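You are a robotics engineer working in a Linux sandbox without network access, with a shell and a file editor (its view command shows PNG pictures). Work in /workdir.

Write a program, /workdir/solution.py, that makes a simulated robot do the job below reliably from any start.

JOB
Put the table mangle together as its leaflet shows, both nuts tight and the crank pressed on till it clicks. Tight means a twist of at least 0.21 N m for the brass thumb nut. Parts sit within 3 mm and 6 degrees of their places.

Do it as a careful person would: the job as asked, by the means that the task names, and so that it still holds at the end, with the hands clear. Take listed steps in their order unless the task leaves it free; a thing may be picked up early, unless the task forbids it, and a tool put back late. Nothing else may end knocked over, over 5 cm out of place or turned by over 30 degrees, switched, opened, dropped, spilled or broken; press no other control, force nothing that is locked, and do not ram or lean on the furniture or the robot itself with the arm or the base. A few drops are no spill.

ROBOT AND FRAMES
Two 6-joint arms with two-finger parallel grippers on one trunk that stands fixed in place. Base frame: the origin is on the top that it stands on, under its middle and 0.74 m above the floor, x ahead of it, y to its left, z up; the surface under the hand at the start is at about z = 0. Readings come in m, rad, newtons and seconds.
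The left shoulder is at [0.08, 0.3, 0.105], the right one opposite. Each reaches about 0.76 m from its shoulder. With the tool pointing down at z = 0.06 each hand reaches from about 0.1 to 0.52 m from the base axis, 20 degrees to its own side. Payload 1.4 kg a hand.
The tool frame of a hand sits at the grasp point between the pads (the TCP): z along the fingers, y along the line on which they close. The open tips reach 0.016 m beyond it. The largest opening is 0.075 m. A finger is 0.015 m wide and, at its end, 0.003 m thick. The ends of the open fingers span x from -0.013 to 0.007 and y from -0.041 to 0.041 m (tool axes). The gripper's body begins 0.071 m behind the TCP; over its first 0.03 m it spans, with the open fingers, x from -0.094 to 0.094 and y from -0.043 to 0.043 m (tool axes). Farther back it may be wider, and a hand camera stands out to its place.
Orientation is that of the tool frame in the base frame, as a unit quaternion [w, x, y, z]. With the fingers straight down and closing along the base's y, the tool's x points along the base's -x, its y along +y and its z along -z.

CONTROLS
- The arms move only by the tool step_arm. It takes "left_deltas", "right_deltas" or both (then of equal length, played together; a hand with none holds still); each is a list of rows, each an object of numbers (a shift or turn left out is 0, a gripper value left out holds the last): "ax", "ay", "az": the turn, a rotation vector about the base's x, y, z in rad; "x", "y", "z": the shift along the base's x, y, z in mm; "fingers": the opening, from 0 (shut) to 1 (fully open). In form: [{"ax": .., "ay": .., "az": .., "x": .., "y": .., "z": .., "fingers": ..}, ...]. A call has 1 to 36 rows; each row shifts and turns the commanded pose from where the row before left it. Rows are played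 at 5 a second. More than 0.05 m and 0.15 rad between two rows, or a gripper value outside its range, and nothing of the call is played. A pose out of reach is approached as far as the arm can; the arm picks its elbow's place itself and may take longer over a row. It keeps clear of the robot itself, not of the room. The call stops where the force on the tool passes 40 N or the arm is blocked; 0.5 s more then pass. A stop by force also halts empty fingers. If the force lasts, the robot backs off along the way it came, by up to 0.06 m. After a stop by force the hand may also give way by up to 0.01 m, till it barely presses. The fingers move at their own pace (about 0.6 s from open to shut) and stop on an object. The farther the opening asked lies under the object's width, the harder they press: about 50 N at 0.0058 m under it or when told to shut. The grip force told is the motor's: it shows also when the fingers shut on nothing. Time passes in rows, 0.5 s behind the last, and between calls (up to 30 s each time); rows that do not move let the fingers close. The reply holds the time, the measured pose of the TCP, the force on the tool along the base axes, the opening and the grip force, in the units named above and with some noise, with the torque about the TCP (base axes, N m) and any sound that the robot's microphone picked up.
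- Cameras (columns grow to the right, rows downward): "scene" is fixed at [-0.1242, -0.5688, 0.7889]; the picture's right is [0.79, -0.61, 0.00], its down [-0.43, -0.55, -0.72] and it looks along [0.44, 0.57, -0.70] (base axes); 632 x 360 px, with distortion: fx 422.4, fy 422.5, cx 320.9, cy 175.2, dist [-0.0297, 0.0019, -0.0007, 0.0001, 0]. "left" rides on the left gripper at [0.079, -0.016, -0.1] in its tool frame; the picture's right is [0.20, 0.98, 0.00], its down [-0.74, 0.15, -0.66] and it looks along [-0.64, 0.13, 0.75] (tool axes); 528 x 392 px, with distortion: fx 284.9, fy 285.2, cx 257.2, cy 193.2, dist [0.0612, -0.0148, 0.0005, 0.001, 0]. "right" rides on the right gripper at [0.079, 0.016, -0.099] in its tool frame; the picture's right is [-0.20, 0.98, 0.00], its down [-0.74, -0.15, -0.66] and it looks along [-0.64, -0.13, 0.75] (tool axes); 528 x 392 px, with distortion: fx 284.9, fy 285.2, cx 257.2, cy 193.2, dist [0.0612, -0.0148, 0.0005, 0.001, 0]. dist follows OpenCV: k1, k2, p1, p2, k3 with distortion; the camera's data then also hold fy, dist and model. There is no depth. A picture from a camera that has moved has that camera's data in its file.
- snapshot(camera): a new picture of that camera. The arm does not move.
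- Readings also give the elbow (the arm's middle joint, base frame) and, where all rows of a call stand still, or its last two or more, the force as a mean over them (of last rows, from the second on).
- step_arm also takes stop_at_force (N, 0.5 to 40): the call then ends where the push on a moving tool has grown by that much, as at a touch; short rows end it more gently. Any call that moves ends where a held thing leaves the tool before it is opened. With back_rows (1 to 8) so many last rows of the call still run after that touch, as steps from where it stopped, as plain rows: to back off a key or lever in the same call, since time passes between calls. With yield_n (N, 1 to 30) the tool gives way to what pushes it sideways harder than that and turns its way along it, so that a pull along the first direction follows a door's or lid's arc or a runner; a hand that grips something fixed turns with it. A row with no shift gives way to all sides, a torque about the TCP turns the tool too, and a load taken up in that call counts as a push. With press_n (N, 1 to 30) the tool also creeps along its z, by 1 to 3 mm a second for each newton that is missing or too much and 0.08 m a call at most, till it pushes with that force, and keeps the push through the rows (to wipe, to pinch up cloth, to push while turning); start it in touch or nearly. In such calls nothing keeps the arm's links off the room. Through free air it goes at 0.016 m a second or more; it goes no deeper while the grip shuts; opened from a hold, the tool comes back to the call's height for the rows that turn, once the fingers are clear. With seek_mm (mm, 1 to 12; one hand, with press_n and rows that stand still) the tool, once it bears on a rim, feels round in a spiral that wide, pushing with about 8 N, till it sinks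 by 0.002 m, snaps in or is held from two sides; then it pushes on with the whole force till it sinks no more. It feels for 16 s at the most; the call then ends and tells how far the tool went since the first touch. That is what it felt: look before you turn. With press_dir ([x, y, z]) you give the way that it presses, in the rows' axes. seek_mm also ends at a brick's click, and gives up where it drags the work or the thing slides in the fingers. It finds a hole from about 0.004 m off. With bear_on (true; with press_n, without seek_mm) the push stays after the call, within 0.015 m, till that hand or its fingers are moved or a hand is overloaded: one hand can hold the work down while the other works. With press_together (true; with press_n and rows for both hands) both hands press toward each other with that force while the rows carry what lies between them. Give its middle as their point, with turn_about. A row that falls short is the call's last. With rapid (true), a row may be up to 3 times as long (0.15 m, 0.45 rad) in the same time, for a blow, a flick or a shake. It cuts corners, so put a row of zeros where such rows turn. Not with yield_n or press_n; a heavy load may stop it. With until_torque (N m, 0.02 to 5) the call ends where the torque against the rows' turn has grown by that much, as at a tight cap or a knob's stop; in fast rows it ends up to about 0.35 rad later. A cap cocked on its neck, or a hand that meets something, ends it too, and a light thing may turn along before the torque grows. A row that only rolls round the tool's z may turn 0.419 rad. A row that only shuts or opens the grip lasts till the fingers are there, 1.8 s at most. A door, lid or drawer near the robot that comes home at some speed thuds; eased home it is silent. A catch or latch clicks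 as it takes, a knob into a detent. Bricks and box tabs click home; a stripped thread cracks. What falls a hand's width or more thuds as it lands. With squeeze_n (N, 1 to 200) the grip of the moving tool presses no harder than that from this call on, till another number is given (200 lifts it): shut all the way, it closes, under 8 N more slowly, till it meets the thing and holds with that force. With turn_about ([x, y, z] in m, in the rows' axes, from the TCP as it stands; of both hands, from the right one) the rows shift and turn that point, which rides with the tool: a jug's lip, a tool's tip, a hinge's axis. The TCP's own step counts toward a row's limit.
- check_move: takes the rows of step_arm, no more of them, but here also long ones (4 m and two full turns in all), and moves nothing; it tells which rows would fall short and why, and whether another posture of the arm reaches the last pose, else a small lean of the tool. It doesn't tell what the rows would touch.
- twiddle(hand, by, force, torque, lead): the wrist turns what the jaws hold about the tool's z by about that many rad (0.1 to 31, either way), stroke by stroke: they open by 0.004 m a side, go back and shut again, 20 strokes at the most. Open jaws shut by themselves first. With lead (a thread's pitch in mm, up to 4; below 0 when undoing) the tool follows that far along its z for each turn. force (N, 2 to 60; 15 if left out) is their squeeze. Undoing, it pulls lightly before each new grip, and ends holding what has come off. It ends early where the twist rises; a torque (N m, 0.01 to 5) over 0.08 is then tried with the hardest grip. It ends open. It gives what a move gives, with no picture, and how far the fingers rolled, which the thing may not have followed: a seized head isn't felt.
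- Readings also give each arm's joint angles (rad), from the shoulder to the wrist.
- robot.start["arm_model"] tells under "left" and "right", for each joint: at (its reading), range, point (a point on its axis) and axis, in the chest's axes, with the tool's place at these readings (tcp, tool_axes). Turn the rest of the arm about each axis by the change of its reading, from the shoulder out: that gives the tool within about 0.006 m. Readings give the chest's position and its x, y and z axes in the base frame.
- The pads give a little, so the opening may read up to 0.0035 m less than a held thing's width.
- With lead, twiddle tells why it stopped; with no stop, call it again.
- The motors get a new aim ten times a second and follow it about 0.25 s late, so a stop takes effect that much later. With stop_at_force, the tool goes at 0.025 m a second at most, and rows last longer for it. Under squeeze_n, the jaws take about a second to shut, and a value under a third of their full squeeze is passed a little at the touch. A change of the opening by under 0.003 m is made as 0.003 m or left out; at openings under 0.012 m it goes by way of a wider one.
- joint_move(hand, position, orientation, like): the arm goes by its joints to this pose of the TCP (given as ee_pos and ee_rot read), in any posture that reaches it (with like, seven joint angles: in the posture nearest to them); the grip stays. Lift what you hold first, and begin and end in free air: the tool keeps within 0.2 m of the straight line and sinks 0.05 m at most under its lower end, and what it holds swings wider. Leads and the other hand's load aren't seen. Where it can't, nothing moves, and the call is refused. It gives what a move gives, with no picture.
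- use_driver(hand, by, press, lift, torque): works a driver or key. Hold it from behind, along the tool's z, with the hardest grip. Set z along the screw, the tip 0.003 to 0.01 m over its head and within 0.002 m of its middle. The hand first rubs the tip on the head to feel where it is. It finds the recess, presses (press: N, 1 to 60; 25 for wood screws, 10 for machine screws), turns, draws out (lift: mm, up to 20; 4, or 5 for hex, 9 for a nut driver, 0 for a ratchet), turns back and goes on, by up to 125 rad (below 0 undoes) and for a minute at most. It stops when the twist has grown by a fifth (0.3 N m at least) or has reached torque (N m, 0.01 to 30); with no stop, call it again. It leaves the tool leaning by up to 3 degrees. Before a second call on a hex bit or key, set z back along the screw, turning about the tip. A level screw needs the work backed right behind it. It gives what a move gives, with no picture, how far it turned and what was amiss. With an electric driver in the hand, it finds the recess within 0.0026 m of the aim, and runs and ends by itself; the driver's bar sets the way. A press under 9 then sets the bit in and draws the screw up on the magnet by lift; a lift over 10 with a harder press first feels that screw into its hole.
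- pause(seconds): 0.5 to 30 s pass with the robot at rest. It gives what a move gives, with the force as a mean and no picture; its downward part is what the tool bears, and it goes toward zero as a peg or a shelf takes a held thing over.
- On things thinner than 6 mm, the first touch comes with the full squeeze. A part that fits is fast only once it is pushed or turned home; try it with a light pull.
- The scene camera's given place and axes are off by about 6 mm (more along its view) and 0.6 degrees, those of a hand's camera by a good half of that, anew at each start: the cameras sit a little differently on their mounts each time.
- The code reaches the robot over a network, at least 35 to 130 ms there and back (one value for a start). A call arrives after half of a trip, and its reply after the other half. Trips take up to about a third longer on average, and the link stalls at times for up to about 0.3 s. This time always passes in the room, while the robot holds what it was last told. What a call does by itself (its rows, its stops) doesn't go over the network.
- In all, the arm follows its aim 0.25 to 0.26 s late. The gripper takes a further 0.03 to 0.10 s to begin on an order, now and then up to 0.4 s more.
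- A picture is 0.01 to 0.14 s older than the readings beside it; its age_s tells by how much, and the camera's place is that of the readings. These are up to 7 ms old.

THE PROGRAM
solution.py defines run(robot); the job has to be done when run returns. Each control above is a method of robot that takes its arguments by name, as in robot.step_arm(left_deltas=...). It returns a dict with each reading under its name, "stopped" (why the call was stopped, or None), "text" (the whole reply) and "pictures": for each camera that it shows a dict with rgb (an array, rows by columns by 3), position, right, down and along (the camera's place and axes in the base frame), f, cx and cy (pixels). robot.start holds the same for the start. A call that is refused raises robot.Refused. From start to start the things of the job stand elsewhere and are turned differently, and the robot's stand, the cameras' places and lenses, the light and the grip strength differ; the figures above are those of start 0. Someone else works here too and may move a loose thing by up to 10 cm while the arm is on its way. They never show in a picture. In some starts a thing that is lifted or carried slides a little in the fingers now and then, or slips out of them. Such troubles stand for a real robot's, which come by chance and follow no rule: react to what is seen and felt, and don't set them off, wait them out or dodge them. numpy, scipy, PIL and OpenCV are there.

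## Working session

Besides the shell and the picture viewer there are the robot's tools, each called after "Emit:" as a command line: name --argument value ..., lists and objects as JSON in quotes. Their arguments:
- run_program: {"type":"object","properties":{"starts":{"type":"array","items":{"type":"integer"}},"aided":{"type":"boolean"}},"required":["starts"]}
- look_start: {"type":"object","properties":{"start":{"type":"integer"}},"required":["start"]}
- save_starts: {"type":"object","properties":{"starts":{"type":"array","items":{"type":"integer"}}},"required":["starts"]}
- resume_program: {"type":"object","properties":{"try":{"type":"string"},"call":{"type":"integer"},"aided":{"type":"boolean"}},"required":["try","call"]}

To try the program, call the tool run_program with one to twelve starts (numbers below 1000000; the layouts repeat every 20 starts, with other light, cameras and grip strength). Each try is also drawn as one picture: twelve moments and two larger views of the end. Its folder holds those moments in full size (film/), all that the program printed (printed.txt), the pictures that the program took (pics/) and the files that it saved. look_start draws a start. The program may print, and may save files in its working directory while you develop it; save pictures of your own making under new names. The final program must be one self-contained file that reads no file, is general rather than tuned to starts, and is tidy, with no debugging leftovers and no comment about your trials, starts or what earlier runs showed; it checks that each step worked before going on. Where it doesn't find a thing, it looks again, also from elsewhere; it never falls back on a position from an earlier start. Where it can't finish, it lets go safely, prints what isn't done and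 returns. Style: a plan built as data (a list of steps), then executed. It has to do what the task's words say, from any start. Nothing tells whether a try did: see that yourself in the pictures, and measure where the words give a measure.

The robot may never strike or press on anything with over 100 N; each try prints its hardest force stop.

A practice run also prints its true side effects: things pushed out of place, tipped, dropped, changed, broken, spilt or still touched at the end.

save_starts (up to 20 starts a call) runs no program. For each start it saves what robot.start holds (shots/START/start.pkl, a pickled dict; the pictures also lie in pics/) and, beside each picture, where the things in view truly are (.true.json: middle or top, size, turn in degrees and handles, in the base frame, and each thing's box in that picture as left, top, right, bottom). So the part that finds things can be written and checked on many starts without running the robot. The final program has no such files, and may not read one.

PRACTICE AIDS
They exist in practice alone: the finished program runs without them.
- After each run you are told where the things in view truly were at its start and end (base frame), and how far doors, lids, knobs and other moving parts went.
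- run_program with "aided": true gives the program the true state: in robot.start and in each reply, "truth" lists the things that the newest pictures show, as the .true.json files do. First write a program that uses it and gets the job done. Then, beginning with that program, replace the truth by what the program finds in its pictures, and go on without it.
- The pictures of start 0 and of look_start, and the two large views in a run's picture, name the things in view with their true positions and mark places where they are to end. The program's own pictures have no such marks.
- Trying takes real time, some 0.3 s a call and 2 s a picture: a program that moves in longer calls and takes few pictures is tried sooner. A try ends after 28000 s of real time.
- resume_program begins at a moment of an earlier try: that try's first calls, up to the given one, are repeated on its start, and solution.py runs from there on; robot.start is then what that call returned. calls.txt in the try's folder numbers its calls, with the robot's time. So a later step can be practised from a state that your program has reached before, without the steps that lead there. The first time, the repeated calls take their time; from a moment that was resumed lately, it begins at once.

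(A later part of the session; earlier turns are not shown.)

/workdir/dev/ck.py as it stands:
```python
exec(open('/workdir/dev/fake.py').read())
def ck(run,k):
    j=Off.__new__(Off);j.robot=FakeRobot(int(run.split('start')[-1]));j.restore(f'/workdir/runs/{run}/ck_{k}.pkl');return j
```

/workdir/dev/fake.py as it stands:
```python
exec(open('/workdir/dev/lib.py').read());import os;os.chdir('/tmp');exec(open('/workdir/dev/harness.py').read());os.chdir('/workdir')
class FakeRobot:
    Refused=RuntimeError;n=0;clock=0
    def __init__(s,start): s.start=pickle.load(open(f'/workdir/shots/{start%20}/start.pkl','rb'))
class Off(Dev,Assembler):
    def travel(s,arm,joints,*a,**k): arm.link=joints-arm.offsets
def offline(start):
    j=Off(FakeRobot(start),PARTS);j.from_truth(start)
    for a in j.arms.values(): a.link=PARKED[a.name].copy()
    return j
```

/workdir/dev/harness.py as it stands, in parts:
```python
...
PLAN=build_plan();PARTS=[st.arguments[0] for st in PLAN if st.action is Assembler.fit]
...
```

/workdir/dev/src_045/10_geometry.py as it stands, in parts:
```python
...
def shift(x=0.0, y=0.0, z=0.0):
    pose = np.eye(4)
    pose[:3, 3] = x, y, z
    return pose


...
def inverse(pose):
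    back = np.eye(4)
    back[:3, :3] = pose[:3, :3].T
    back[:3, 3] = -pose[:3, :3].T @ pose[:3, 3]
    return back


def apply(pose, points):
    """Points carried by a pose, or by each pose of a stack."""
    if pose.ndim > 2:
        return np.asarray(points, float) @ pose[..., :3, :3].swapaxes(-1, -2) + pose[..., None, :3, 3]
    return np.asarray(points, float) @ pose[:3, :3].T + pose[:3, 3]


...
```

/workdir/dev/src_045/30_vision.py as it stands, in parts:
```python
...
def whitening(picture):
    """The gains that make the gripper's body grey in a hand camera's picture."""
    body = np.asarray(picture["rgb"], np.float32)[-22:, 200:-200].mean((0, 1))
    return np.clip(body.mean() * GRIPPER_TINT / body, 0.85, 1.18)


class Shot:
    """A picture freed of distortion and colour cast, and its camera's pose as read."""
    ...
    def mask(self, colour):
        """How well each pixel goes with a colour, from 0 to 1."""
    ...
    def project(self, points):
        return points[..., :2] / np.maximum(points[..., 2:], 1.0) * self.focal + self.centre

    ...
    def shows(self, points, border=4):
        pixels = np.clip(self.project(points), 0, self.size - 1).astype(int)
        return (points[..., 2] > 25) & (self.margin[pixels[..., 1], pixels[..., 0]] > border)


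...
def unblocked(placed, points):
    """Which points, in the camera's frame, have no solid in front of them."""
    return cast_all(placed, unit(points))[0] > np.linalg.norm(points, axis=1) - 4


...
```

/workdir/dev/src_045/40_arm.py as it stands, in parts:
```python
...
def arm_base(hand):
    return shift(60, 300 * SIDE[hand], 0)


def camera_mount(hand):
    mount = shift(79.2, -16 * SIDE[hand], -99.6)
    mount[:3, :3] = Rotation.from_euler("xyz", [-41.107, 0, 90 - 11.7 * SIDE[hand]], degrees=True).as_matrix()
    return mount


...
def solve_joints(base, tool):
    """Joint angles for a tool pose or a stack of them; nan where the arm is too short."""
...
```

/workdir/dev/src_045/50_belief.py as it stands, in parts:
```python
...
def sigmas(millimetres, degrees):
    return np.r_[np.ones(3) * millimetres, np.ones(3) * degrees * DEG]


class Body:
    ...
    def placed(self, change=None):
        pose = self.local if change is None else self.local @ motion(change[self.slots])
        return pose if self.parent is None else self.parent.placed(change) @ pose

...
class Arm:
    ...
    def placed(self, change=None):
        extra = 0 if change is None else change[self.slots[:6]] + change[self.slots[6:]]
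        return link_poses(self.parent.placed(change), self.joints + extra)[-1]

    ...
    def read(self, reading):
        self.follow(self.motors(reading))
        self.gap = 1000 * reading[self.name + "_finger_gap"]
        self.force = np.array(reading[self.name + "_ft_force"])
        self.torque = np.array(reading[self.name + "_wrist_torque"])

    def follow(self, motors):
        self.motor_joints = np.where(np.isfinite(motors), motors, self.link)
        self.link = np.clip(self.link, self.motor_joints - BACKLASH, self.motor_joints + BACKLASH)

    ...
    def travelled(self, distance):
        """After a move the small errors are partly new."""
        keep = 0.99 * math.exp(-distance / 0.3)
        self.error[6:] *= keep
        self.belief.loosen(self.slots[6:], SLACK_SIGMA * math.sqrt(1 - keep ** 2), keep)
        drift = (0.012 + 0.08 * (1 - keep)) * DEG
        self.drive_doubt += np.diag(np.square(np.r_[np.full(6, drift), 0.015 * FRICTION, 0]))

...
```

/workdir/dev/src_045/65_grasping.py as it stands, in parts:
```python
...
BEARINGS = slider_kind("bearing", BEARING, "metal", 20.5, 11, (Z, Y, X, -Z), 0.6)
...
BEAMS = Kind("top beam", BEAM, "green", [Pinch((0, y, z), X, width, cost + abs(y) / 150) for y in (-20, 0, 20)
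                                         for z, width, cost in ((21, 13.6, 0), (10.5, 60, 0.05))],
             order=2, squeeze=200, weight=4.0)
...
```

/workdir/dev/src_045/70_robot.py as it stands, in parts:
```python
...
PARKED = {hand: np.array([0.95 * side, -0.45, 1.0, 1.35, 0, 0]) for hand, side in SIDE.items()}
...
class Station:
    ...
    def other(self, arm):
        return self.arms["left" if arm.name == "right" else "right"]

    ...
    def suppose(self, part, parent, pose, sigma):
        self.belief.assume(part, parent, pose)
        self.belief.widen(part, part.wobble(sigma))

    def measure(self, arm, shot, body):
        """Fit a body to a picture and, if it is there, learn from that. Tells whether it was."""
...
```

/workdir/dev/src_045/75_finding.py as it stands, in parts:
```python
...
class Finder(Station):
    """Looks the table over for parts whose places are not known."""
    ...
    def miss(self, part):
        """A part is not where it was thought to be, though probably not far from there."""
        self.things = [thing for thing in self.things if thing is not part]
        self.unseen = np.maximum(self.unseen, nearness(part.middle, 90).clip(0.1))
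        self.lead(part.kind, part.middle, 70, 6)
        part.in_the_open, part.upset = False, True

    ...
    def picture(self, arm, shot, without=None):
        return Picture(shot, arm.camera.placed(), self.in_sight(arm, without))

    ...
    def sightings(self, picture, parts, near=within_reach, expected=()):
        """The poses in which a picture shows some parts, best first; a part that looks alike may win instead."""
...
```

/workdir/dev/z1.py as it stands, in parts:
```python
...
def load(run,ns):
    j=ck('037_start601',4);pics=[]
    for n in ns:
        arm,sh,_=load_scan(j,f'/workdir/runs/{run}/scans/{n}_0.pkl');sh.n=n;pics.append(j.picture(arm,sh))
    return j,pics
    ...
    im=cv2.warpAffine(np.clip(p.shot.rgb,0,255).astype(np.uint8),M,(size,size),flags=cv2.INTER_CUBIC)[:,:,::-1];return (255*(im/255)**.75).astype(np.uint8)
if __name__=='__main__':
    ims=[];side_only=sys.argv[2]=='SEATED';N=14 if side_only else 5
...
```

```bash
cd /workdir && cat src/70_robot.py
```

```text
# ----------------------------------------------------------------------------
# Moving and looking
# ----------------------------------------------------------------------------

PARKED = {hand: np.array([0.95 * side, -0.45, 1.0, 1.35, 0, 0]) for hand, side in SIDE.items()}
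GOOD_FIT, FRAME_FIT, REST_FIT = 0.3, 0.42, 0.38
BROAD_VIEW = 160
CLUTTER = 60.0


class Blocked(Trouble):
    """There is no clear way, and nothing has moved."""


class Hemmed(Trouble):
    """No hand can take a part as it lies and bring it to its place."""


class Dropped(Trouble):
    """The part has left the fingers."""


class Station:
    """The robot, and all that is known of the table before it."""

    def __init__(self, robot, kinds):
        self.robot, self.belief = robot, Belief()
        self.arms = {hand: Arm(hand, self.belief, robot.start) for hand in SIDE}
        self.frame, *self.parts = [self.belief.add(Part(kind), np.zeros(6)) for kind in (FRAMES, *kinds)]
        self.things, self.zones, self.soft_zones, self.clicks, self.attempt = [], [], [], 0, 0

    def other(self, arm):
        return self.arms["left" if arm.name == "right" else "right"]

    def space(self, arm, without=(), parked=False, coming=()):
        """An arm's free space with the other one parked, or as it is and in the postures to come."""
        other = self.other(arm)
        placed = [(thing.solid, thing.placed()) for thing in self.things if thing not in (arm.load, *without)]
        zones = self.zones + self.soft_zones * (self.attempt < 6)
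        return Space(arm, placed, zones, other, PARKED[other.name] if parked else [other.joints, *coming])

    def call(self, control, **arguments):
        reply = getattr(self.robot, control)(**arguments)
        for arm in self.arms.values():
            arm.read(reply)
        self.clicks += "click" in reply["text"] or "snap" in reply["text"]
        return reply

    def play(self, arm, path, free=True, leads=0.0, **options):
        """Go along a path of joint angles; `free` tells that nothing is touched on the way."""
        path = np.atleast_2d(path)
        if (arm.room(path) < -0.35).any():
            raise Trouble("a pose is out of the arm's reach")
        start = arm.joints
        for first in range(0, len(path), 34):
            piece, piece_leads = path[first:first + 34], np.broadcast_to(leads, path.shape)[first:first + 34]
            rows = arm.rows(piece, piece_leads)
            if len(piece) > 1:
                arm.link = piece[-2] - arm.offsets
            try:
                reply = self.call("step_arm", **{arm.name + "_deltas": rows}, **options)
            except self.robot.Refused as refusal:
                self.call("pause", seconds=0.5)
                arm.lose_aim()
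                raise Trouble(str(refusal)) from None
            if reply["stopped"]:
                arm.aim = link_poses(arm_base(arm.name), arm.motor_joints)[-1]
                raise (Dropped if "left the tool" in reply["stopped"] else Trouble)(reply["stopped"])
            if "out of reach" in reply["text"]:
                arm.lose_aim()
                free = False
        arm.travelled(np.abs(np.diff([start, *path], axis=0)).sum(0).max())
        moved = np.abs(path - start).max(0) * LEVER > 0.2
        if free and moved.any():
            arm.learn_drive(moved)

    def straight(self, arm, tool, step=8.0, **options):
        """Move the tool along a straight line, by so many mm a row."""
        start = arm.placed()
        distance, angle = apart(start, tool)
        count = int(max(distance, 250 * angle) / step) + 1
        self.play(arm, arm.solve(np.array([blend(start, tool, (k + 1) / count) for k in range(count)])), **options)

    def settle(self, arm, tool, tolerance=0.6, tries=5, loose=Z):
        """Correct what friction leaves of a move, mainly across the loose way; tells how far off the tool still is."""
        for attempt in range(tries + 1):
            error = (arm.placed() - tool)[:3, 3]
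            off = math.hypot(np.linalg.norm(error - 0.65 * (error @ loose) * loose), 40 * apart(arm.placed(), tool)[1])
            if off < tolerance or attempt == tries:
                return off
            self.straight(arm, tool)

    def travel(self, arm, joints, fingers=None, space=None):
        """Go through free air to a posture, with the fingers narrowed before or widened after."""
        if fingers is not None and fingers < arm.gap - 3:
            self.set_fingers(arm, fingers)
        space, load = space or self.space(arm), arm.burden
        routes = (space.route(arm.joints, joints, arm.gap, load, margin) for margin in (16, 8, 4))
        route = next(filter(None, routes), None)
        if route is None:
            raise Blocked("no clear way")
        self.play(arm, joint_path(arm, arm.joints, route, 1.0 if load is None else 0.6))
        tool = link_poses(arm.parent.local, joints)[-1]
        if self.settle(arm, tool, 2.5, 2) > (6 if arm.room(joints) > 0.03 else 10):
            arm.lose_aim()
        if self.settle(arm, tool, 6, 2) > 12:
            raise Trouble("the arm did not get where it was sent")
        if fingers is not None and fingers > arm.gap + 3:
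            self.set_fingers(arm, fingers)

    def park(self, arm):
        if np.abs(arm.joints - PARKED[arm.name]).max() > 0.15:
            self.travel(arm, PARKED[arm.name])

    def make_room(self, arm):
        """Take the other arm out of an arm's way, if it can get by."""
        with suppress(Blocked):
            self.park(self.other(arm))

    def set_fingers(self, arm, gap, **options):
        """Open or shut the fingers, and give them more time if they have neither got there nor met anything."""
        gap = float(np.clip(gap, 0, FULL_GAP))
        reply = self.call("step_arm", **{arm.name + "_deltas": [{"fingers": gap / FULL_GAP}, {}]}, **options)
        if abs(arm.gap - gap) > 3 and reply[arm.name + "_grip_force"] < 4:
            self.call("pause", seconds=0.8)

    def snapshot(self, arm):
        picture = self.robot.snapshot(camera=arm.name)["pictures"][arm.name]
        arm.gains.append(whitening(picture))
        shot = Shot(picture, np.median(arm.gains, 0))
        arm.follow(solve_joints(arm_base(arm.name), shot.read @ inverse(camera_mount(arm.name))))
        return shot

    def in_sight(self, arm, without=None):
        """The solids that can hide something from an arm's camera, with their poses in it."""
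        back, other = inverse(arm.camera.placed()), self.other(arm)
        solids = [(body.solid, body) for body in (arm, other, *self.things) if body is not without]
        return [(solid, back @ body.placed()) for solid, body in (*solids, (OWN_PALM, arm), (WRIST, other))]

    def suppose(self, part, parent, pose, sigma):
        self.belief.assume(part, parent, pose)
        self.belief.widen(part, part.wobble(sigma))

    def measure(self, arm, shot, body):
        """Fit a body to a picture and, if it is there, learn from that. Tells whether it was."""
        pose, slope = relative(arm.camera, body), self.belief.slope(arm.camera, body)
        extents, spans, rough = body.solid.extents, body.solid.spans, 0.2 if body is self.frame or body is arm else 0.6
        line = pose[:3, :3].T @ apply(pose, body.solid.marks.mean(0))
        noise = np.diag(np.square([0.2] * 3 + list(rough * 1.3 / spans)))
        noise[:3, :3] += np.outer(line, line) * (rough / np.median(extents)) ** 2
        prior = slope @ self.belief.covariance @ slope.T + noise + np.diag(np.square([0.4] * 3 + list(0.4 / spans)))
        least, fair = (FRAME_FIT, 0.48) if body is self.frame else (GOOD_FIT, 0.58)
        others = self.in_sight(arm, body)
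        fit = best_fit(shot, body.solid, pose, prior, others, least + 0.1)
        if body is not arm and fit.support < fair and fit.count >= (BROAD_VIEW if body is self.frame else FEW_EDGES):
            wide = best_fit(shot, body.solid, pose, prior + body.straying(), others, fair + 0.1)
            more = wide.support * wide.count > max(20, 1.25 * fit.support * fit.count)
            if more and wide.support > max(fit.support + 0.15, 0.5):
                fit, prior = wide, prior + body.straying()
                self.belief.widen(body, body.straying())
                self.strayed(body, wide)
        self.noted(arm, shot, body, pose, fit)
        if fit.support < least or fit.count < FEW_EDGES:
            return False
        soften = np.linalg.inv(np.eye(6) + 0.5 * fit.information @ noise)
        evidence = (fit.information + np.linalg.inv(prior)) @ fit.values
        self.belief.learn(slope, 0.5 * soften @ fit.information, 0.5 * soften @ evidence)
        return True

    def look(self, arm, *bodies):
        """Take a picture and measure the frame and the bodies in it; tells whether all of these were there."""
        shot = self.snapshot(arm)
        if self.frame not in bodies:
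            self.measure(arm, shot, self.frame)
        return all([self.measure(arm, shot, body) for body in bodies])

    def take_view(self, arm, joints, points, worth, hiding, coming=()):
        """Go to the best of some postures for seeing points; worth(rows, eyes, shown) rates some of them."""
        cameras, other = link_poses(arm.parent.local, joints)[-1] @ arm.camera.local, self.other(arm)
        backs = np.linalg.inv(cameras)
        seen = apply(backs, points)
        shown = unhidden(arm.name, seen)

        def ranked(rows):
            effort = 0.05 * np.abs(joints[rows] - arm.joints).sum(1)
            return rows[np.argsort(effort - worth(rows, cameras[rows, :3, 3], shown[rows]))]

        solids = [(thing.solid, thing.placed()) for thing in (*hiding, other)] + [(WRIST, other.placed())]
        space, order, clear = self.space(arm, coming=coming), ranked(np.arange(len(joints))), []
        for first in range(0, len(order), 80):
            batch = order[first:first + 80]
            clear += list(batch[space.clearance(joints[batch], FULL_GAP, floor=CLUTTER) > 18][:7])
            if len(clear) > 50:
                break
        for k in clear:
            shown[k] &= unblocked([(solid, backs[k] @ pose) for solid, pose in solids], seen[k])
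        for k in ranked(np.array(clear, int))[:6]:
            with suppress(Blocked):
                self.travel(arm, joints[k], FULL_GAP, space)
                return True
        return False

    def view(self, arm, body, unlike=(), coming=(), aspect=None):
        """Take the camera to where it learns most about a body, in a new posture; `aspect` rates the ways to it."""
        pose, marks = body.placed(), body.solid.marks
        doubt, middle = self.belief.doubt(None if body is self.frame else self.frame, body), apply(pose, marks.mean(0))
        joints = viewpoints(arm, middle, (160, 210, 270, 340))
        novelty = np.zeros(len(joints))
        if len(unlike):
            novelty = np.linalg.norm((joints[:, None] - unlike) * (1.5, 1, 1, 1, 1, 0.5), axis=2).min(1).clip(0, 1.4)

        def worth(rows, eyes, shown):
            suits = aspect(unit(eyes - middle)) + shown.mean(1) if aspect else 0
            return (2 * sharpness(doubt, marks, apply(inverse(pose), eyes), shown) + 0.8 * novelty[rows]
                    + 2 * shown.mean(1) + 6 * suits)

        hiding = [thing for thing in self.things if thing is not body]
        return self.take_view(arm, joints, apply(pose, marks), worth, hiding, coming)

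    def inspect(self, arm, body, unlike=()):
        """Look at a body from a good place; tells whether it was there."""
        return self.view(arm, body, unlike) and self.look(arm, body)

    def calibrate_camera(self, arm):
        """Find how the camera sits on its mount from the fingers in its pictures."""
        for gap in (25, 50, FULL_GAP):
            self.set_fingers(arm, gap)
            self.measure(arm, self.snapshot(arm), arm)

    def calibrate_arms(self):
        """Find each arm's errors from the frame, seen with the wrist in unlike postures."""
        for arm in self.arms.values():
            self.park(self.other(arm))
            taken, good = [arm.joints], 0
            while good < 5:
                good += self.inspect(arm, self.frame, taken)
                taken.append(arm.joints)
                if len(taken) > 12:
                    raise Trouble("the frame cannot be made out")
```

Emit:
save_starts --starts '[822,824,828,829]'

```text
shots/822: start.pkl, pics/000_scene.true.json, pics/000_right.true.json, pics/000_left.true.json
shots/824: start.pkl, pics/000_scene.true.json, pics/000_right.true.json, pics/000_left.true.json
shots/828: start.pkl, pics/000_scene.true.json, pics/000_right.true.json, pics/000_left.true.json
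shots/829: start.pkl, pics/000_scene.true.json, pics/000_right.true.json, pics/000_left.true.json
```

```bash
cd /workdir && cat dev/lib.py | head -20; cat dev/rp.py; cat dev/truth.py; for s in 822 824 828 829; do echo == $s; ls runs/045_start$s; ls runs/045_start$s/pics | wc -l; wc -l runs/045_start$s/calls.txt; cat runs/045_start$s/printed.txt | cut -c1-150; done; cat runs/045_start822/pics/$(ls runs/045_start822/pics | grep json | sed -n 40p)
```

```text
import sys,pickle,time,json,glob
for _f in sorted(glob.glob('/workdir/src/[0-9]*.py')): exec(compile(open(_f).read(),_f,'exec'))
np.set_printoptions(precision=2,suppress=True,linewidth=170)
_Shot=Shot
class Shot(_Shot):
    def __init__(s,p,gains=None): super().__init__(p,p.get('gains',whitening(p)) if gains is None else gains)
def canvas(shot,sc=1,gamma=.75): return cv2.resize((255*np.clip(shot.rgb[::-1,::-1,::-1]/255,0,1)**gamma).astype(np.uint8),None,fx=sc,fy=sc,interpolation=cv2.INTER_CUBIC)
def draw(shot,items,sc=2,crop=None,gamma=.75):
    im=canvas(shot,sc,gamma)
    for e in items:
        if not len(e.points): continue
        pl,pk=edge_profiles(shot,e,5);t,w=pick_peaks(pl,pk,np.zeros(len(pl)),1.5)
        for u,tt,ww in zip(shot.size-1-e.pixels,t,w):
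            c=(255,0,255) if ww>.3 and abs(tt)<.8 else ((0,255,255) if ww>.3 else (255,255,0))
            q=np.round((u+.5)*sc-.5).astype(int);im[max(q[1],0):q[1]+1+(sc>1.6),max(q[0],0):q[0]+1+(sc>1.6)]=c
    if crop is not None: im=im[int(crop[1]*sc):int(crop[3]*sc),int(crop[0]*sc):int(crop[2]*sc)]
    return im
def tile(ims,cols,out='/workdir/v/a.png'):
    ims=list(ims);h=max(i.shape[0] for i in ims); w=max(i.shape[1] for i in ims)
    ims=[cv2.copyMakeBorder(i,0,h-i.shape[0],0,w-i.shape[1],0) for i in ims]
# replay helpers: scan(j,run,file) sets the state of a saved scan and returns arm, shot
exec(open('/workdir/dev/ck.py').read())
def scan_files(run): return sorted(glob.glob(f'/workdir/runs/{run}/scans/*_0.pkl'),key=lambda f:int(f.split('/')[-1].split('_')[0]))
def load_scan(j,f):
    d=pickle.load(open(f,'rb'))
    for h,a in j.arms.items():
        a.link=d['link'][h];a.error,a.parent.local,a.camera.local,a.gap=d['arms'][h]
    pool=[j.frame,j.rest,*j.parts];j.things=[]
    for name,T in d['things']:
        b=next(p for p in pool if p.name==name);pool.remove(b);b.parent=None;b.local=T;j.things.append(b)
    sh=Shot(d['pic']);return j.arms[d['hand']],sh,int(f.split('/')[-1].split('_')[0])
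NAMES={'bronze bearing':BEARINGS,'pressure block':BLOCKS,'coil spring':SPRINGS,'brass thumb nut':NUTS,'wooden roller':WOOD_ROLLERS,'rubber roller':RUBBER_ROLLERS,'top beam':BEAMS,'feed board':BOARDS,'mangle crank':CRANKS}
def true_pose(t):
    x,y,z=np.array(t['centre'])*1e3;a=t['yaw']*DEG;n=t['name'];z0=t['foot_top_z'][0]*1e3
    if n=='wooden roller': return shift(x,y,z)@turn(Z,a)
    if n=='rubber roller': return shift(x,y,z)@turn(Z,a)@shift(0,11,0)
    if n=='mangle crank': return shift(x,y,z)@turn(Z,a+DEG)@shift(-31,38,0)
    if n=='feed board': return shift(x,y,z0)@turn(Z,a-90*DEG)
    return shift(x,y,z0)@turn(Z,a+90*DEG)
def layout(s):
    T={}
    for f in glob.glob(f'/workdir/shots/{s%20}/pics/*.true.json'):
        for t in json.load(open(f))['things']: T[t['name'],tuple(t['centre'])]=t
    T=list(T.values())
    return true_pose([t for t in T if t['name']=='mangle frame'][0]),[(NAMES[t['name']],true_pose(t)) for t in T if t['name'] in NAMES]
== 822
calls.txt
film
film.png
pics
printed.txt
solution.py
1186
1709 runs/045_start822/calls.txt
fit the left bearing: stopped in row 31 (left hand): the held thing left the tool; the commanded pose is now the measured one
fit the left bearing: the bearing is not to be found
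fit the left bearing: the bearing is not to be found
fit the left bearing: the bearing is not to be found
fit the left bearing: the bearing is not to be found
fit the left bearing: the bearing is not to be found
fit the left bearing: it is not to be made out which way up the bearing lies
fit the left bearing: the bearing is not to be found
fit the left bearing: the bearing is not to be found
fit the left bearing: it is not to be made out which way up the bearing lies
fit the left bearing: the bearing is not to be found
fit the left bearing: the bearing is not to be found
fit the left bearing: the bearing is not to be found
fit the left bearing: the bearing is not to be found
Not done: fit the left bearing; fit the wooden roller; fit the rubber roller; fit the right pressure block; fit the left pressure block; fit the right
== 824
calls.txt
film
film.png
pics
printed.txt
solution.py
678
887 runs/045_start824/calls.txt
fit the left bearing: stopped in row 7 (right hand): the held thing left the tool; the commanded pose is now the measured one
fit the left bearing: the bearing is not to be found
fit the left bearing: the bearing is not to be found
fit the left bearing: the bearing is not to be found
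fit the left bearing: the bearing is not to be found
fit the left bearing: the bearing is not to be found
fit the left bearing: the bearing is not to be found
fit the left bearing: the bearing is not to be found
fit the left bearing: the bearing is not to be found
fit the left bearing: the bearing is not to be found
fit the left bearing: the bearing is not to be found
fit the left bearing: the bearing is not to be found
fit the left bearing: the bearing is not to be found
fit the left bearing: the bearing is not to be found
Not done: fit the left bearing; fit the wooden roller; fit the rubber roller; fit the right pressure block; fit the left pressure block; fit the right
== 828
calls.txt
film
film.png
pics
printed.txt
solution.py
636
831 runs/045_start828/calls.txt
fit the left bearing: stopped in row 29 (left hand): the held thing left the tool; the commanded pose is now the measured one
fit the left bearing: the bearing does not sit in its place
fit the left bearing: it is not to be made out which way up the bearing lies
fit the left bearing: the bearing can neither be taken nor pushed
fit the left bearing: the bearing is not to be found
fit the left bearing: the bearing is not to be found
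fit the left bearing: the bearing is not to be found
fit the left bearing: the bearing is not to be found
fit the left bearing: the bearing is not to be found
fit the left bearing: the bearing is not to be found
fit the left bearing: the bearing is not to be found
fit the left bearing: the bearing is not to be found
fit the left bearing: the bearing can neither be taken nor pushed
fit the left bearing: the bearing is not to be found
Not done: fit the left bearing; fit the wooden roller; fit the rubber roller; fit the right pressure block; fit the left pressure block; fit the right
== 829
calls.txt
film
film.png
pics
printed.txt
solution.py
812
1108 runs/045_start829/calls.txt
fit the top beam: stopped in row 31 (left hand): the held thing left the tool; the commanded pose is now the measured one
fit the top beam: the top beam is not to be found
fit the top beam: the top beam is not to be found
fit the top beam: the top beam is not to be found
fit the top beam: the top beam is not to be found
fit the top beam: the top beam is not to be found
fit the top beam: the top beam is not to be found
fit the top beam: the top beam is not to be found
fit the top beam: the top beam is not to be found
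fit the top beam: the top beam is not to be found
fit the top beam: the top beam is not to be found
fit the top beam: the top beam is not to be found
fit the top beam: the top beam is not to be found
fit the top beam: the top beam is not to be found
Not done: fit the top beam; fit the right nut; fit the left nut; tighten the right nut; tighten the left nut; fit the front feed board; fit the rear f
{"position": [0.3282, -0.3221, 0.225], "right": [-0.5544, 0.8313, 0.0378], "down": [0.4733, 0.2776, 0.836], "along": [0.6846, 0.4815, -0.5474], "f": 284.9, "cx": 257.2, "cy": 193.2, "fy": 285.2, "dist": [0.0612, -0.0148, 0.0005, 0.001, 0], "model": "radial", "age_s": 0.016}
```

```bash
cd /workdir && for s in 822 824 828 829; do python3 - <<EOF
import re
L=open('/workdir/runs/045_start$s/calls.txt').read().split('\n')
print($s,L[0][:100]); print([l[:110] for l in L if 'squeeze' in l][-2:])
EOF
done
cat > dev/w1.py <<'EOF'
# calibrate the pictures of a final run against the true frame:  w1.py run start lo hi
exec(open('/workdir/dev/fake.py').read())
run,start,lo,hi=sys.argv[1],*map(int,sys.argv[2:5])
Off.noted=lambda s,arm,shot,body,before,fit:setattr(s,'lastfit',fit)
j=offline(start);j.things=[j.frame]
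fs=sorted(glob.glob(f'/workdir/runs/{run}/pics/*t.json'),key=lambda f:int(f.split('/')[-1].split('_')[0]))
out=[];count={'left':0,'right':0}
for k,f in enumerate(fs):
    n,hand=f.split('/')[-1][:-5].split('_');n=int(n)
    if n==0 or not(k<30 or lo<=n<=hi): continue
    p=json.load(open(f));p['rgb']=cv2.imread(f[:-4]+'png')[:,:,::-1].copy();arm=j.arms[hand]
    arm.gains.append(whitening(p));p['gains']=np.median(arm.gains,0);sh=Shot(p)
    arm.follow(solve_joints(arm_base(hand),sh.read@inverse(camera_mount(hand))));arm.travelled(1);o=j.other(arm);o.link=PARKED[o.name].copy()
    count[hand]+=1
    if count[hand]<=3: arm.gap=(25,50,75)[count[hand]-1];j.measure(arm,sh,arm);continue
    ok=j.measure(arm,sh,j.frame);print(n,hand[0],'%.2f/%d'%(j.lastfit.support,j.lastfit.count),end='; ',flush=True)
    if n>=lo: out.append(dict(n=n,pic=p,hand=hand,camera=arm.camera.placed(),link={h:a.link for h,a in j.arms.items()},arms={h:(a.error,a.parent.local,a.camera.local,a.gap) for h,a in j.arms.items()},frame=j.frame.local))
pickle.dump(out,open(f'/tmp/cal_{start}.pkl','wb'))
EOF
ls runs/045_start822/pics | head -30 | tr '\n' ' '; sed -n 1,12p runs/045_start822/calls.txt
```

```text
822 1 4.5 s step_arm
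[]
824 1 4.4 s step_arm
[]
828 1 4.6 s step_arm
[]
829 1 4.5 s step_arm
[]
000_left.json 000_left.png 000_right.json 000_right.png 000_scene.json 000_scene.png 004_left.json 004_left.png 006_left.json 006_left.png 008_left.json 008_left.png 012_right.json 012_right.png 014_right.json 014_right.png 016_right.json 016_right.png 017_scene.json 017_scene.png 020_left.json 020_left.png 022_left.json 022_left.png 026_left.json 026_left.png 029_left.json 029_left.png 031_left.json 031_left.png 1 4.5 s step_arm
2 5.8 s step_arm
3 5.9 s snapshot
4 7.1 s step_arm
5 7.2 s snapshot
6 8.4 s step_arm
7 8.5 s snapshot
8 12.9 s step_arm
9 14.1 s step_arm
10 14.2 s snapshot
11 15.4 s step_arm
12 15.4 s snapshot
```

```bash
cd /workdir && export OMP_NUM_THREADS=1 OPENBLAS_NUM_THREADS=1 && (time python3 dev/w1.py 045_start822 822 300 460 > /tmp/w822.txt 2>&1 & time python3 dev/w1.py 045_start829 829 720 830 > /tmp/w829.txt 2>&1; wait); cat /tmp/w822.txt; echo; cat /tmp/w829.txt
```

```text
20 l 0.65/1158; 22 l 0.65/1138; 26 l 0.63/958; 29 l 0.64/1018; 31 l 0.66/1040; 34 l 0.67/903; 39 r 0.67/925; 41 r 0.64/1137; 45 r 0.64/941; 48 r 0.65/995; 51 r 0.66/988; 57 l 0.60/506; 60 l 0.51/278; 64 r 0.55/571; 67 r 0.59/243; 69 r 0.64/281; 72 r 0.00/0; 74 r 0.51/215; 77 r 0.51/172; 81 l 0.48/17; 85 r 0.58/33; 89 r 0.63/653; 301 r 0.00/0; 304 l 0.51/160; 308 r 0.35/106; 313 l 0.63/640; 315 l 0.59/523; 318 l 0.66/508; 321 l 0.62/557; 323 l 0.65/1019; 326 l 0.66/301; 328 l 0.66/368; 335 r 0.00/0; 338 r 0.00/0; 340 r 0.00/0; 342 r 0.00/0; 344 r 0.00/0; 346 r 0.00/0; 348 r 0.00/0; 350 r 0.00/0; 352 r 0.59/510; 355 r 0.60/628; 359 l 0.51/151; 363 r 0.50/269; 365 r 0.62/476; 368 r 0.28/110; 372 l 0.68/553; 374 l 0.65/276; 376 l 0.52/289; 378 l 0.62/126; 382 r 0.62/100; 386 l 0.58/747; 388 l 0.33/33; 390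 l 0.00/0; 392 l 0.62/419; 394 l 0.64/119; 398 r 0.00/0; 402 l 0.62/1038; 406 r 0.00/0; 408 r 0.34/23; 411 l 0.63/705; 413 l 0.72/46; 417 r 0.50/509; 423 l 0.76/43; 427 r 0.39/116; 429 r 0.43/43; 431 r 0.31/153; 433 r 0.53/77; 435 r 0.24/17; 437 r 0.00/0; 439 r 0.43/118; 443 l 0.74/76; 446 r 0.61/504; 450 l 0.00/0; 455 r 0.00/0; 458 l 0.64/678; 460 l 0.65/424; 
20 l 0.57/1160; 23 l 0.60/1147; 26 l 0.62/1133; 30 l 0.59/1150; 33 l 0.61/983; 35 l 0.61/834; 40 r 0.65/981; 43 r 0.60/958; 45 r 0.65/1034; 48 r 0.67/1124; 51 r 0.66/1068; 56 l 0.49/68; 59 l 0.34/107; 62 l 0.29/79; 66 r 0.61/149; 72 l 0.54/53; 77 r 0.00/0; 80 r 0.00/0; 82 r 0.00/0; 85 r 0.00/0; 89 r 0.00/0; 93 l 0.00/0; 720 r 0.60/127; 723 r 0.30/338; 726 r 0.00/0; 729 l 0.00/0; 734 r 0.00/0; 737 l 0.33/373; 741 r 0.00/0; 743 r 0.42/228; 747 l 0.00/0; 750 r 0.00/0; 752 r 0.56/342; 754 r 0.46/286; 757 l 0.39/24; 760 r 0.44/99; 764 l 0.00/0; 766 l 0.34/97; 768 l 0.45/235; 770 l 0.00/0; 773 l 0.41/294; 777 r 0.50/284; 781 l 0.35/84; 784 r 0.00/0; 787 l 0.00/0; 789 l 0.35/468; 793 r 0.60/213; 795 r 0.51/347; 797 r 0.00/0; 800 r 0.00/0; 802 r 0.00/0; 806 l 0.35/1025; 809 r 0.32/401; 814 l 0.00/0; 816 l 0.40/947; 819 r 0.00/0; 822 l 0.00/0; 825 l 0.32/729; 827 l 0.00/0; 830 r 0.47/366; 
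real	0m12.214s
user	0m11.494s
sys	0m0.336s

real	0m17.845s
user	0m28.830s
sys	0m0.546s
```

```bash
cd /workdir && cat > dev/w2.py <<'EOF'
# search for the fallen part in calibrated pictures: w2.py start
exec(open('/workdir/dev/fake.py').read())
CASE={822:(BEARINGS,(462,26,22),[4]),824:(BEARINGS,(668,-261,14),[4]),828:(BEARINGS,(430,226,28),[4]),829:(BEAMS,(324,54,16),range(4,12))}
def setup(start):
    K,P,seated=CASE[start];j=offline(start)
    for kind,seat in [PLAN[n].arguments for n in seated]:
        p=next(p for p in j.parts if p.kind is kind and not p.seat);j.suppose(p,j.frame,seat.pose,sigmas(.7,1));p.seat=seat
    part=next(p for p in j.parts if p.kind is K and not p.seat);j.suppose(part,None,shift(*P),sigmas(20,20));j.miss(part)
    return j,part,np.array(P,float)
def state(j,d):
    for h,a in j.arms.items(): a.link=d['link'][h];a.error,a.parent.local,a.camera.local,a.gap=d['arms'][h]
    j.frame.local=d['frame'];sh=Shot(d['pic']);sh.n=d['n'];arm=j.arms[d['hand']]
    return arm,Finder.picture(j,arm,sh)
Off.noted=lambda *a:None;Off.picture=Finder.picture
def crop(p,pt,size=88,mm=60,im=None):
    seen=apply(inverse(p.camera),pt);u=p.shot.project(seen);w=max(int(mm*285/seen[2]),10)
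    upv=p.shot.project(seen+p.camera[2,:3])-u;M=cv2.getRotationMatrix2D(tuple(map(float,u)),np.degrees(math.atan2(upv[0],-upv[1])),size/w);M[:,2]+=size/2-u
    im=cv2.warpAffine(np.clip(p.shot.rgb if im is None else im,0,255).astype(np.uint8),M,(size,size),flags=cv2.INTER_CUBIC)[:,:,::-1];return (255*(im/255)**.75).astype(np.uint8)
if __name__=='__main__':
    start=int(sys.argv[1]);j,part,P=setup(start);ims=[]
    def log(*a): print(*a)
    for d in pickle.load(open(f'/tmp/cal_{start}.pkl','rb')):
        arm,p=state(j,d);seen=apply(inverse(p.camera),P[None])
        if not (p.shot.shows(seen)[0] and unblocked(p.others,seen)[0]): continue
        print('#',d['n'],'d %.0f'%np.linalg.norm(seen));j.sightings(p,[part],lambda pts:np.linalg.norm(pts-P,axis=-1)<40+part.kind.size/2)
        mm=max(70,part.kind.size*1.5);im=np.vstack([crop(p,P,150,mm),crop(p,P,150,mm,np.dstack([255*p.shot.mask(part.kind.colour)]*3))]).copy();cv2.putText(im,str(d['n']),(2,12),0,.45,(0,255,255));ims.append(im)
    while len(ims)%10: ims.append(0*ims[0])
    cv2.imwrite(f'/tmp/a{start}.png',np.vstack([np.hstack(ims[i:i+10]) for i in range(0,len(ims),10)]))
EOF
export OMP_NUM_THREADS=1 OPENBLAS_NUM_THREADS=1; (python3 dev/w2.py 822 > /tmp/w822.txt 2>&1 & python3 dev/w2.py 829 > /tmp/w829.txt 2>&1; wait); grep -v nut /tmp/w822.txt | cut -c1-130 | head -90; echo; cut -c1-130 /tmp/w829.txt | head -60
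```

```text
# 308 d 463
       match bearing 0 [462.5  27.2  14. ] [  -0.    -0.  -149.5] full 0.60 contrast 0.43
       match bearing 1 [488.2  25.9  21.5] [ 58.3 -84.1 -84.1] full 0.61 contrast 0.44
       match bearing 2 [464.7  27.4  27.5] [ 21.9 -88.   21.9] full 0.58 contrast 0.41
       match bearing 3 [472.1  31.8  38. ] [  37.4 -176.1   -0. ] full 0.63 contrast 0.50
       tried bearing [459.8  32.9  14. ] [  -0.    -0.  -148.9] sup 0.16 bonus 0.28
       tried bearing [457.6  29.6   6.7] [  -2.8   19.4 -127.9] sup 0.42 bonus 0.28
       tried bearing [458.1  26.8  14. ] [ 0.   0.  52.1] sup 0.22 bonus 0.28
       tried bearing [455.8  28.4   7.6] [15.6  2.4 50.4] sup 0.43 bonus 0.28
       tried bearing [446.1  17.7  14. ] [  0.    0.  178.3] sup 0.33 bonus 0.28
       tried bearing [445.3  18.1  13.8] [  -1.2   -5.7 -171. ] sup 0.34 bonus 0.28
       tried bearing [449.2  24.3  21.5] [61.5 80.2 80.2] sup 0.34 bonus 0.22
       tried bearing [488.2  31.8  14.8] [ 51.  -48.2 -69.2] sup 0.43 bonus 0.22
       tried bearing [466.3  15.2  21.5] [  19.3 -117.1 -117.1] sup 0.72 bonus 0.22
       tried bearing [467.2  15.4  20.8] [  18.6 -117.2 -117.9] sup 0.69 bonus 0.22
       tried bearing [466.3  15.2  21.5] [  19.3 -117.1 -117.1] sup 0.72 bonus 0.22
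       tried bearing [466.4  15.   21.3] [  18.8 -117.  -117.8] sup 0.69 bonus 0.22
       tried bearing [431.9   4.2  27.5] [-112.5  -26.6 -112.5] sup 0.26 bonus 0.20
       tried bearing [439.7  21.2  31.2] [147.3   8.6  95.8] sup 0.41 bonus 0.20
       tried bearing [448.7   5.2  27.5] [-55.8 -76.9 -55.8] sup 0.27 bonus 0.20
       tried bearing [459.6  13.3  22.2] [-29.2 -86.5 -67.7] sup 0.58 bonus 0.20
       tried bearing [461.1  14.4  27.5] [-44.6 -81.8 -44.6] sup 0.16 bonus 0.20
       tried bearing [459.5  13.2  22.2] [-28.9 -86.4 -67.6] sup 0.60 bonus 0.20
       tried bearing [475.1  25.9  38. ] [  40.9 -175.3   -0. ] sup 0.05 bonus 0.25
       tried bearing [471.2  30.7  29.2] [   2.1 -165.6   -4.3] sup 0.33 bonus 0.25
       tried bearing [460.8  33.6  38. ] [173.3  48.6   0. ] sup 0.21 bonus 0.25
       tried bearing [460.9  29.7  29.2] [-177.4  -25.8    0.2] sup 0.33 bonus 0.25
       tried bearing [461.4  26.9  38. ] [ 87.6 157.2   0. ] sup 0.11 bonus 0.25
       tried bearing [456.3  22.9  32.2] [ 87.6 143.2  35.4] sup 0.62 bonus 0.25
   SIGHT #308 5.2s [('bearing', '1.02', (466, 15, 21))]
# 313 d 342
       match bearing 0 [459.7  23.3  14. ] [  -0.    -0.  -153.7] full 0.73 contrast 0.52
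       match bearing 1 [453.7  14.3  21.5] [57.2 85.5 85.5] full 0.77 contrast 0.59
       match bearing 2 [472.1  15.3  27.5] [-26.  -87.3 -26. ] full 0.75 contrast 0.53
       match bearing 3 [463.1  21.6  38. ] [ 22.1 178.6   0. ] full 0.74 contrast 0.56
       tried bearing [460.3  27.5  14. ] [  -0.    -0.  -162.3] sup 0.35 bonus 0.32
       tried bearing [465.8  22.1  12.3] [  17.1  -14.  -161. ] sup 0.48 bonus 0.32
       tried bearing [457.3  35.2  14. ] [ 0.  0. 23.] sup 0.23 bonus 0.32
       tried bearing [459.4  37.8  13.9] [ 7.1 -7.5 23.2] sup 0.28 bonus 0.32
       tried bearing [476.5  41.   14. ] [  0.    0.  116.2] sup 0.05 bonus 0.32
       tried bearing [466.9  38.3  13.9] [  5.8 -16.5  97.9] sup 0.19 bonus 0.32
       tried bearing [471.   30.4  21.5] [ 77.8 -53.9 -53.9] sup 0.44 bonus 0.29
       tried bearing [450.6  18.1  17.3] [75.4 72.3 99.5] sup 0.39 bonus 0.29
       tried bearing [465.4  13.9  21.5] [  19.1 -117.3 -117.3] sup 0.63 bonus 0.29
       tried bearing [466.6  11.8  17.7] [  19.9 -115.6 -120.5] sup 0.71 bonus 0.29
       tried bearing [465.4  13.9  21.5] [  19.  -117.3 -117.3] sup 0.62 bonus 0.29
       tried bearing [466.4  11.9  17.9] [  19.6 -115.6 -120.4] sup 0.72 bonus 0.29
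       tried bearing [473.2  17.2  27.5] [-18.7 -88.6 -18.7] sup 0.26 bonus 0.27
       tried bearing [448.8  33.2  22.5] [117.6 -35.6 122.7] sup 0.34 bonus 0.27
       tried bearing [469.8  32.8  27.5] [ 13.7 -89.2  13.7] sup 0.44 bonus 0.27
       tried bearing [468.6  35.   32.2] [  9.5 -91.3  18. ] sup 0.52 bonus 0.27
       tried bearing [470.   32.7  27.5] [ 13.3 -89.3  13.3] sup 0.44 bonus 0.27
       tried bearing [468.9  35.9  33.8] [ 10.1 -95.1  18.8] sup 0.52 bonus 0.27
       tried bearing [462.2  27.   38. ] [ 19. 179.   0.] sup 0.23 bonus 0.28
       tried bearing [460.2  27.4  36.4] [-28.3 166.4 -21.1] sup 0.61 bonus 0.28
       tried bearing [460.3  27.5  38. ] [177.9  27.3   0. ] sup 0.53 bonus 0.28
       tried bearing [459.   29.4  39.2] [173.5  33.6   5.6] sup 0.56 bonus 0.28
       tried bearing [457.3  40.1  38. ] [165.9  69.8   0. ] sup 0.16 bonus 0.28
       tried bearing [457.3  32.8  44.7] [173.6  33.5   5.9] sup 0.59 bonus 0.28
   SIGHT #313 6.4s [('bearing', '1.10', (466, 11, 17))]
# 315 d 341
       match bearing 0 [459.6  22.6  14. ] [  -0.    -0.  -176.6] full 0.71 contrast 0.50
       match bearing 1 [451.3  15.9  21.5] [61.8 79.8 79.8] full 0.80 contrast 0.61
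       match bearing 2 [472.9  28.4  27.5] [ 12.4 -89.4  12.4] full 0.79 contrast 0.54
       match bearing 3 [463.   20.4  38. ] [ 24.3 178.4   0. ] full 0.75 contrast 0.56
       tried bearing [460.3  27.   14. ] [  -0.    -0.  -164.3] sup 0.41 bonus 0.31
       tried bearing [460.2  25.7   9.6] [  -5.1   10.  -164.6] sup 0.44 bonus 0.31
       tried bearing [460.4  27.1  14. ] [ 0.   0.  16.2] sup 0.42 bonus 0.31
       tried bearing [461.3  21.7  13.3] [-12.8   1.7  16. ] sup 0.50 bonus 0.31
       tried bearing [464.4  34.5  14. ] [  0.    0.  107.8] sup 0.36 bonus 0.31
       tried bearing [465.8  31.2  14.1] [-12.3   7.4 106.7] sup 0.44 bonus 0.31
       tried bearing [450.8  23.1  21.5] [60.1 82.  82. ] sup 0.45 bonus 0.30
       tried bearing [475.1  26.5  19.6] [ 52.8 -76.2 -27.6] sup 0.59 bonus 0.30
       tried bearing [464.7  13.2  21.5] [  17.1 -118.4 -118.4] sup 0.76 bonus 0.30
       tried bearing [465.   11.7  19.2] [  16.3 -117.2 -119.3] sup 0.82 bonus 0.30
       tried bearing [464.7  13.2  21.5] [  17.2 -118.4 -118.4] sup 0.76 bonus 0.30
       tried bearing [465.1  12.7  20.2] [  18.7 -116.9 -120.1] sup 0.78 bonus 0.30
       tried bearing [472.5  33.   27.5] [ 12.6 -89.4  12.6] sup 0.42 bonus 0.27
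       tried bearing [472.2  25.5  29. ] [-18.1 -88.1  41.3] sup 0.73 bonus 0.27
       tried bearing [449.7  26.3  27.5] [-118.1  -17.8 -118.1] sup 0.47 bonus 0.27
       tried bearing [470.9  29.8  28.5] [ -3.4 -87.6  28.9] sup 0.57 bonus 0.27
       tried bearing [472.5  33.   27.5] [ 12.6 -89.4  12.6] sup 0.42 bonus 0.27
       tried bearing [446.7  27.9  32. ] [-124.6  -25.1 -119.6] sup 0.61 bonus 0.27
       tried bearing [462.5  26.4  38. ] [ 24.7 178.3   0. ] sup 0.24 bonus 0.28
       tried bearing [460.8  25.9  34.9] [-25.7 174.3 -19. ] sup 0.68 bonus 0.28
       tried bearing [460.3  27.2  38. ] [178.2  25.3   0. ] sup 0.63 bonus 0.28
       tried bearing [461.5  25.2  35.4] [-176.6  -22.6    4.5] sup 0.62 bonus 0.28
       tried bearing [456.6  21.9  38. ] [107.3 144.5   0. ] sup 0.25 bonus 0.28
       tried bearing [456.8  20.9  37.7] [108.3 142.9  -7.2] sup 0.36 bonus 0.28
   SIGHT #315 4.8s [('bearing', '1.20', (464, 11, 19))]

# 723 d 312
       match top beam 0 [326.4  46.3   2. ] [0.  0.  2.8] full 0.65 contrast 0.39
       tried top beam [338.6  49.1   2. ] [ 0.   0.  -0.3] sup 0.17 bonus 0.25
       tried top beam [325.7  46.7   0.5] [-0.8 -3.4  6.5] sup 0.25 bonus 0.25
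   SIGHT #723 0.5s []
# 743 d 376
       match top beam 0 [315.8  91.5   2. ] [ 0.   0.  -3.3] full 0.61 contrast 0.36
       tried top beam [313.4  89.5   2. ] [0.  0.  3.3] sup 0.18 bonus 0.24
       tried top beam [327.7  92.2   6.2] [ -2.4 -27.8   6.5] sup 0.40 bonus 0.24
   SIGHT #743 0.4s []
# 760 d 346
       match top beam 0 [335.3  78.3   2. ] [ 0.   0.  -0.3] full 0.68 contrast 0.38
       tried top beam [342.5  82.9   2. ] [0.  0.  3.1] sup 0.32 bonus 0.25
       tried top beam [339.6  77.7   5.1] [ 3.2 -0.7  6.6] sup 0.32 bonus 0.25
   SIGHT #760 0.5s []
# 766 d 454
       match top beam 0 [335.1  41.5   2. ] [  -0.    -0.  -158.4] full 0.57 contrast 0.26
       tried top beam [340.3  52.3   2. ] [  -0.   -0. -156.] sup 0.20 bonus 0.19
       tried top beam [335.3  42.1   2.1] [  19.2    9.2 -164.4] sup 0.47 bonus 0.19
   SIGHT #766 0.5s []
# 768 d 292
       match top beam 0 [324.3 107.8   2. ] [ 0.   0.  12.7] full 0.71 contrast 0.45
       tried top beam [321.7 105.3   2. ] [0.  0.  7.7] sup 0.17 bonus 0.28
       tried top beam [323.9 107.6   1.2] [  0.8 -12.1   7.7] sup 0.36 bonus 0.28
   SIGHT #768 0.5s []
# 773 d 298
       match top beam 0 [336.4  54.4   2. ] [  0.    0.  178.1] full 0.55 contrast 0.24
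       tried top beam [339.6  64.3   2. ] [  -0.    -0.  -178.3] sup 0.17 bonus 0.18
       tried top beam [337.9  54.6   3.3] [  11.3   -2.8 -177.4] sup 0.21 bonus 0.18
   SIGHT #773 0.4s []
# 789 d 339
       match top beam 0 [317.3  50.2   2. ] [0.  0.  6.9] full 0.66 contrast 0.42
       tried top beam [325.3  51.9   2. ] [0.  0.  7.6] sup 0.27 bonus 0.27
       tried top beam [326.4  52.1   3.2] [-0.1 -7.   7.6] sup 0.41 bonus 0.27
   SIGHT #789 0.5s []
# 825 d 321
       match top beam 0 [326.8  91.7   2. ] [ 0.  0. 13.] full 0.78 contrast 0.43
       tried top beam [322.8  97.8   2. ] [ 0.   0.  11.9] sup 0.10 bonus 0.27
       tried top beam [323.1  94.1   4.9] [  3.4 -16.5   7.1] sup 0.17 bonus 0.27
   SIGHT #825 0.5s []
# 830 d 464
       match top beam 0 [335.1  24.5   2. ] [ 0.   0.  10.1] full 0.70 contrast 0.39
       tried top beam [339.6  26.3   2. ] [0.  0.  7.5] sup 0.20 bonus 0.26
       tried top beam [339.1  26.3   4.8] [ 2.  -6.   8.6] sup 0.27 bonus 0.26
   SIGHT #830 0.5s []
```

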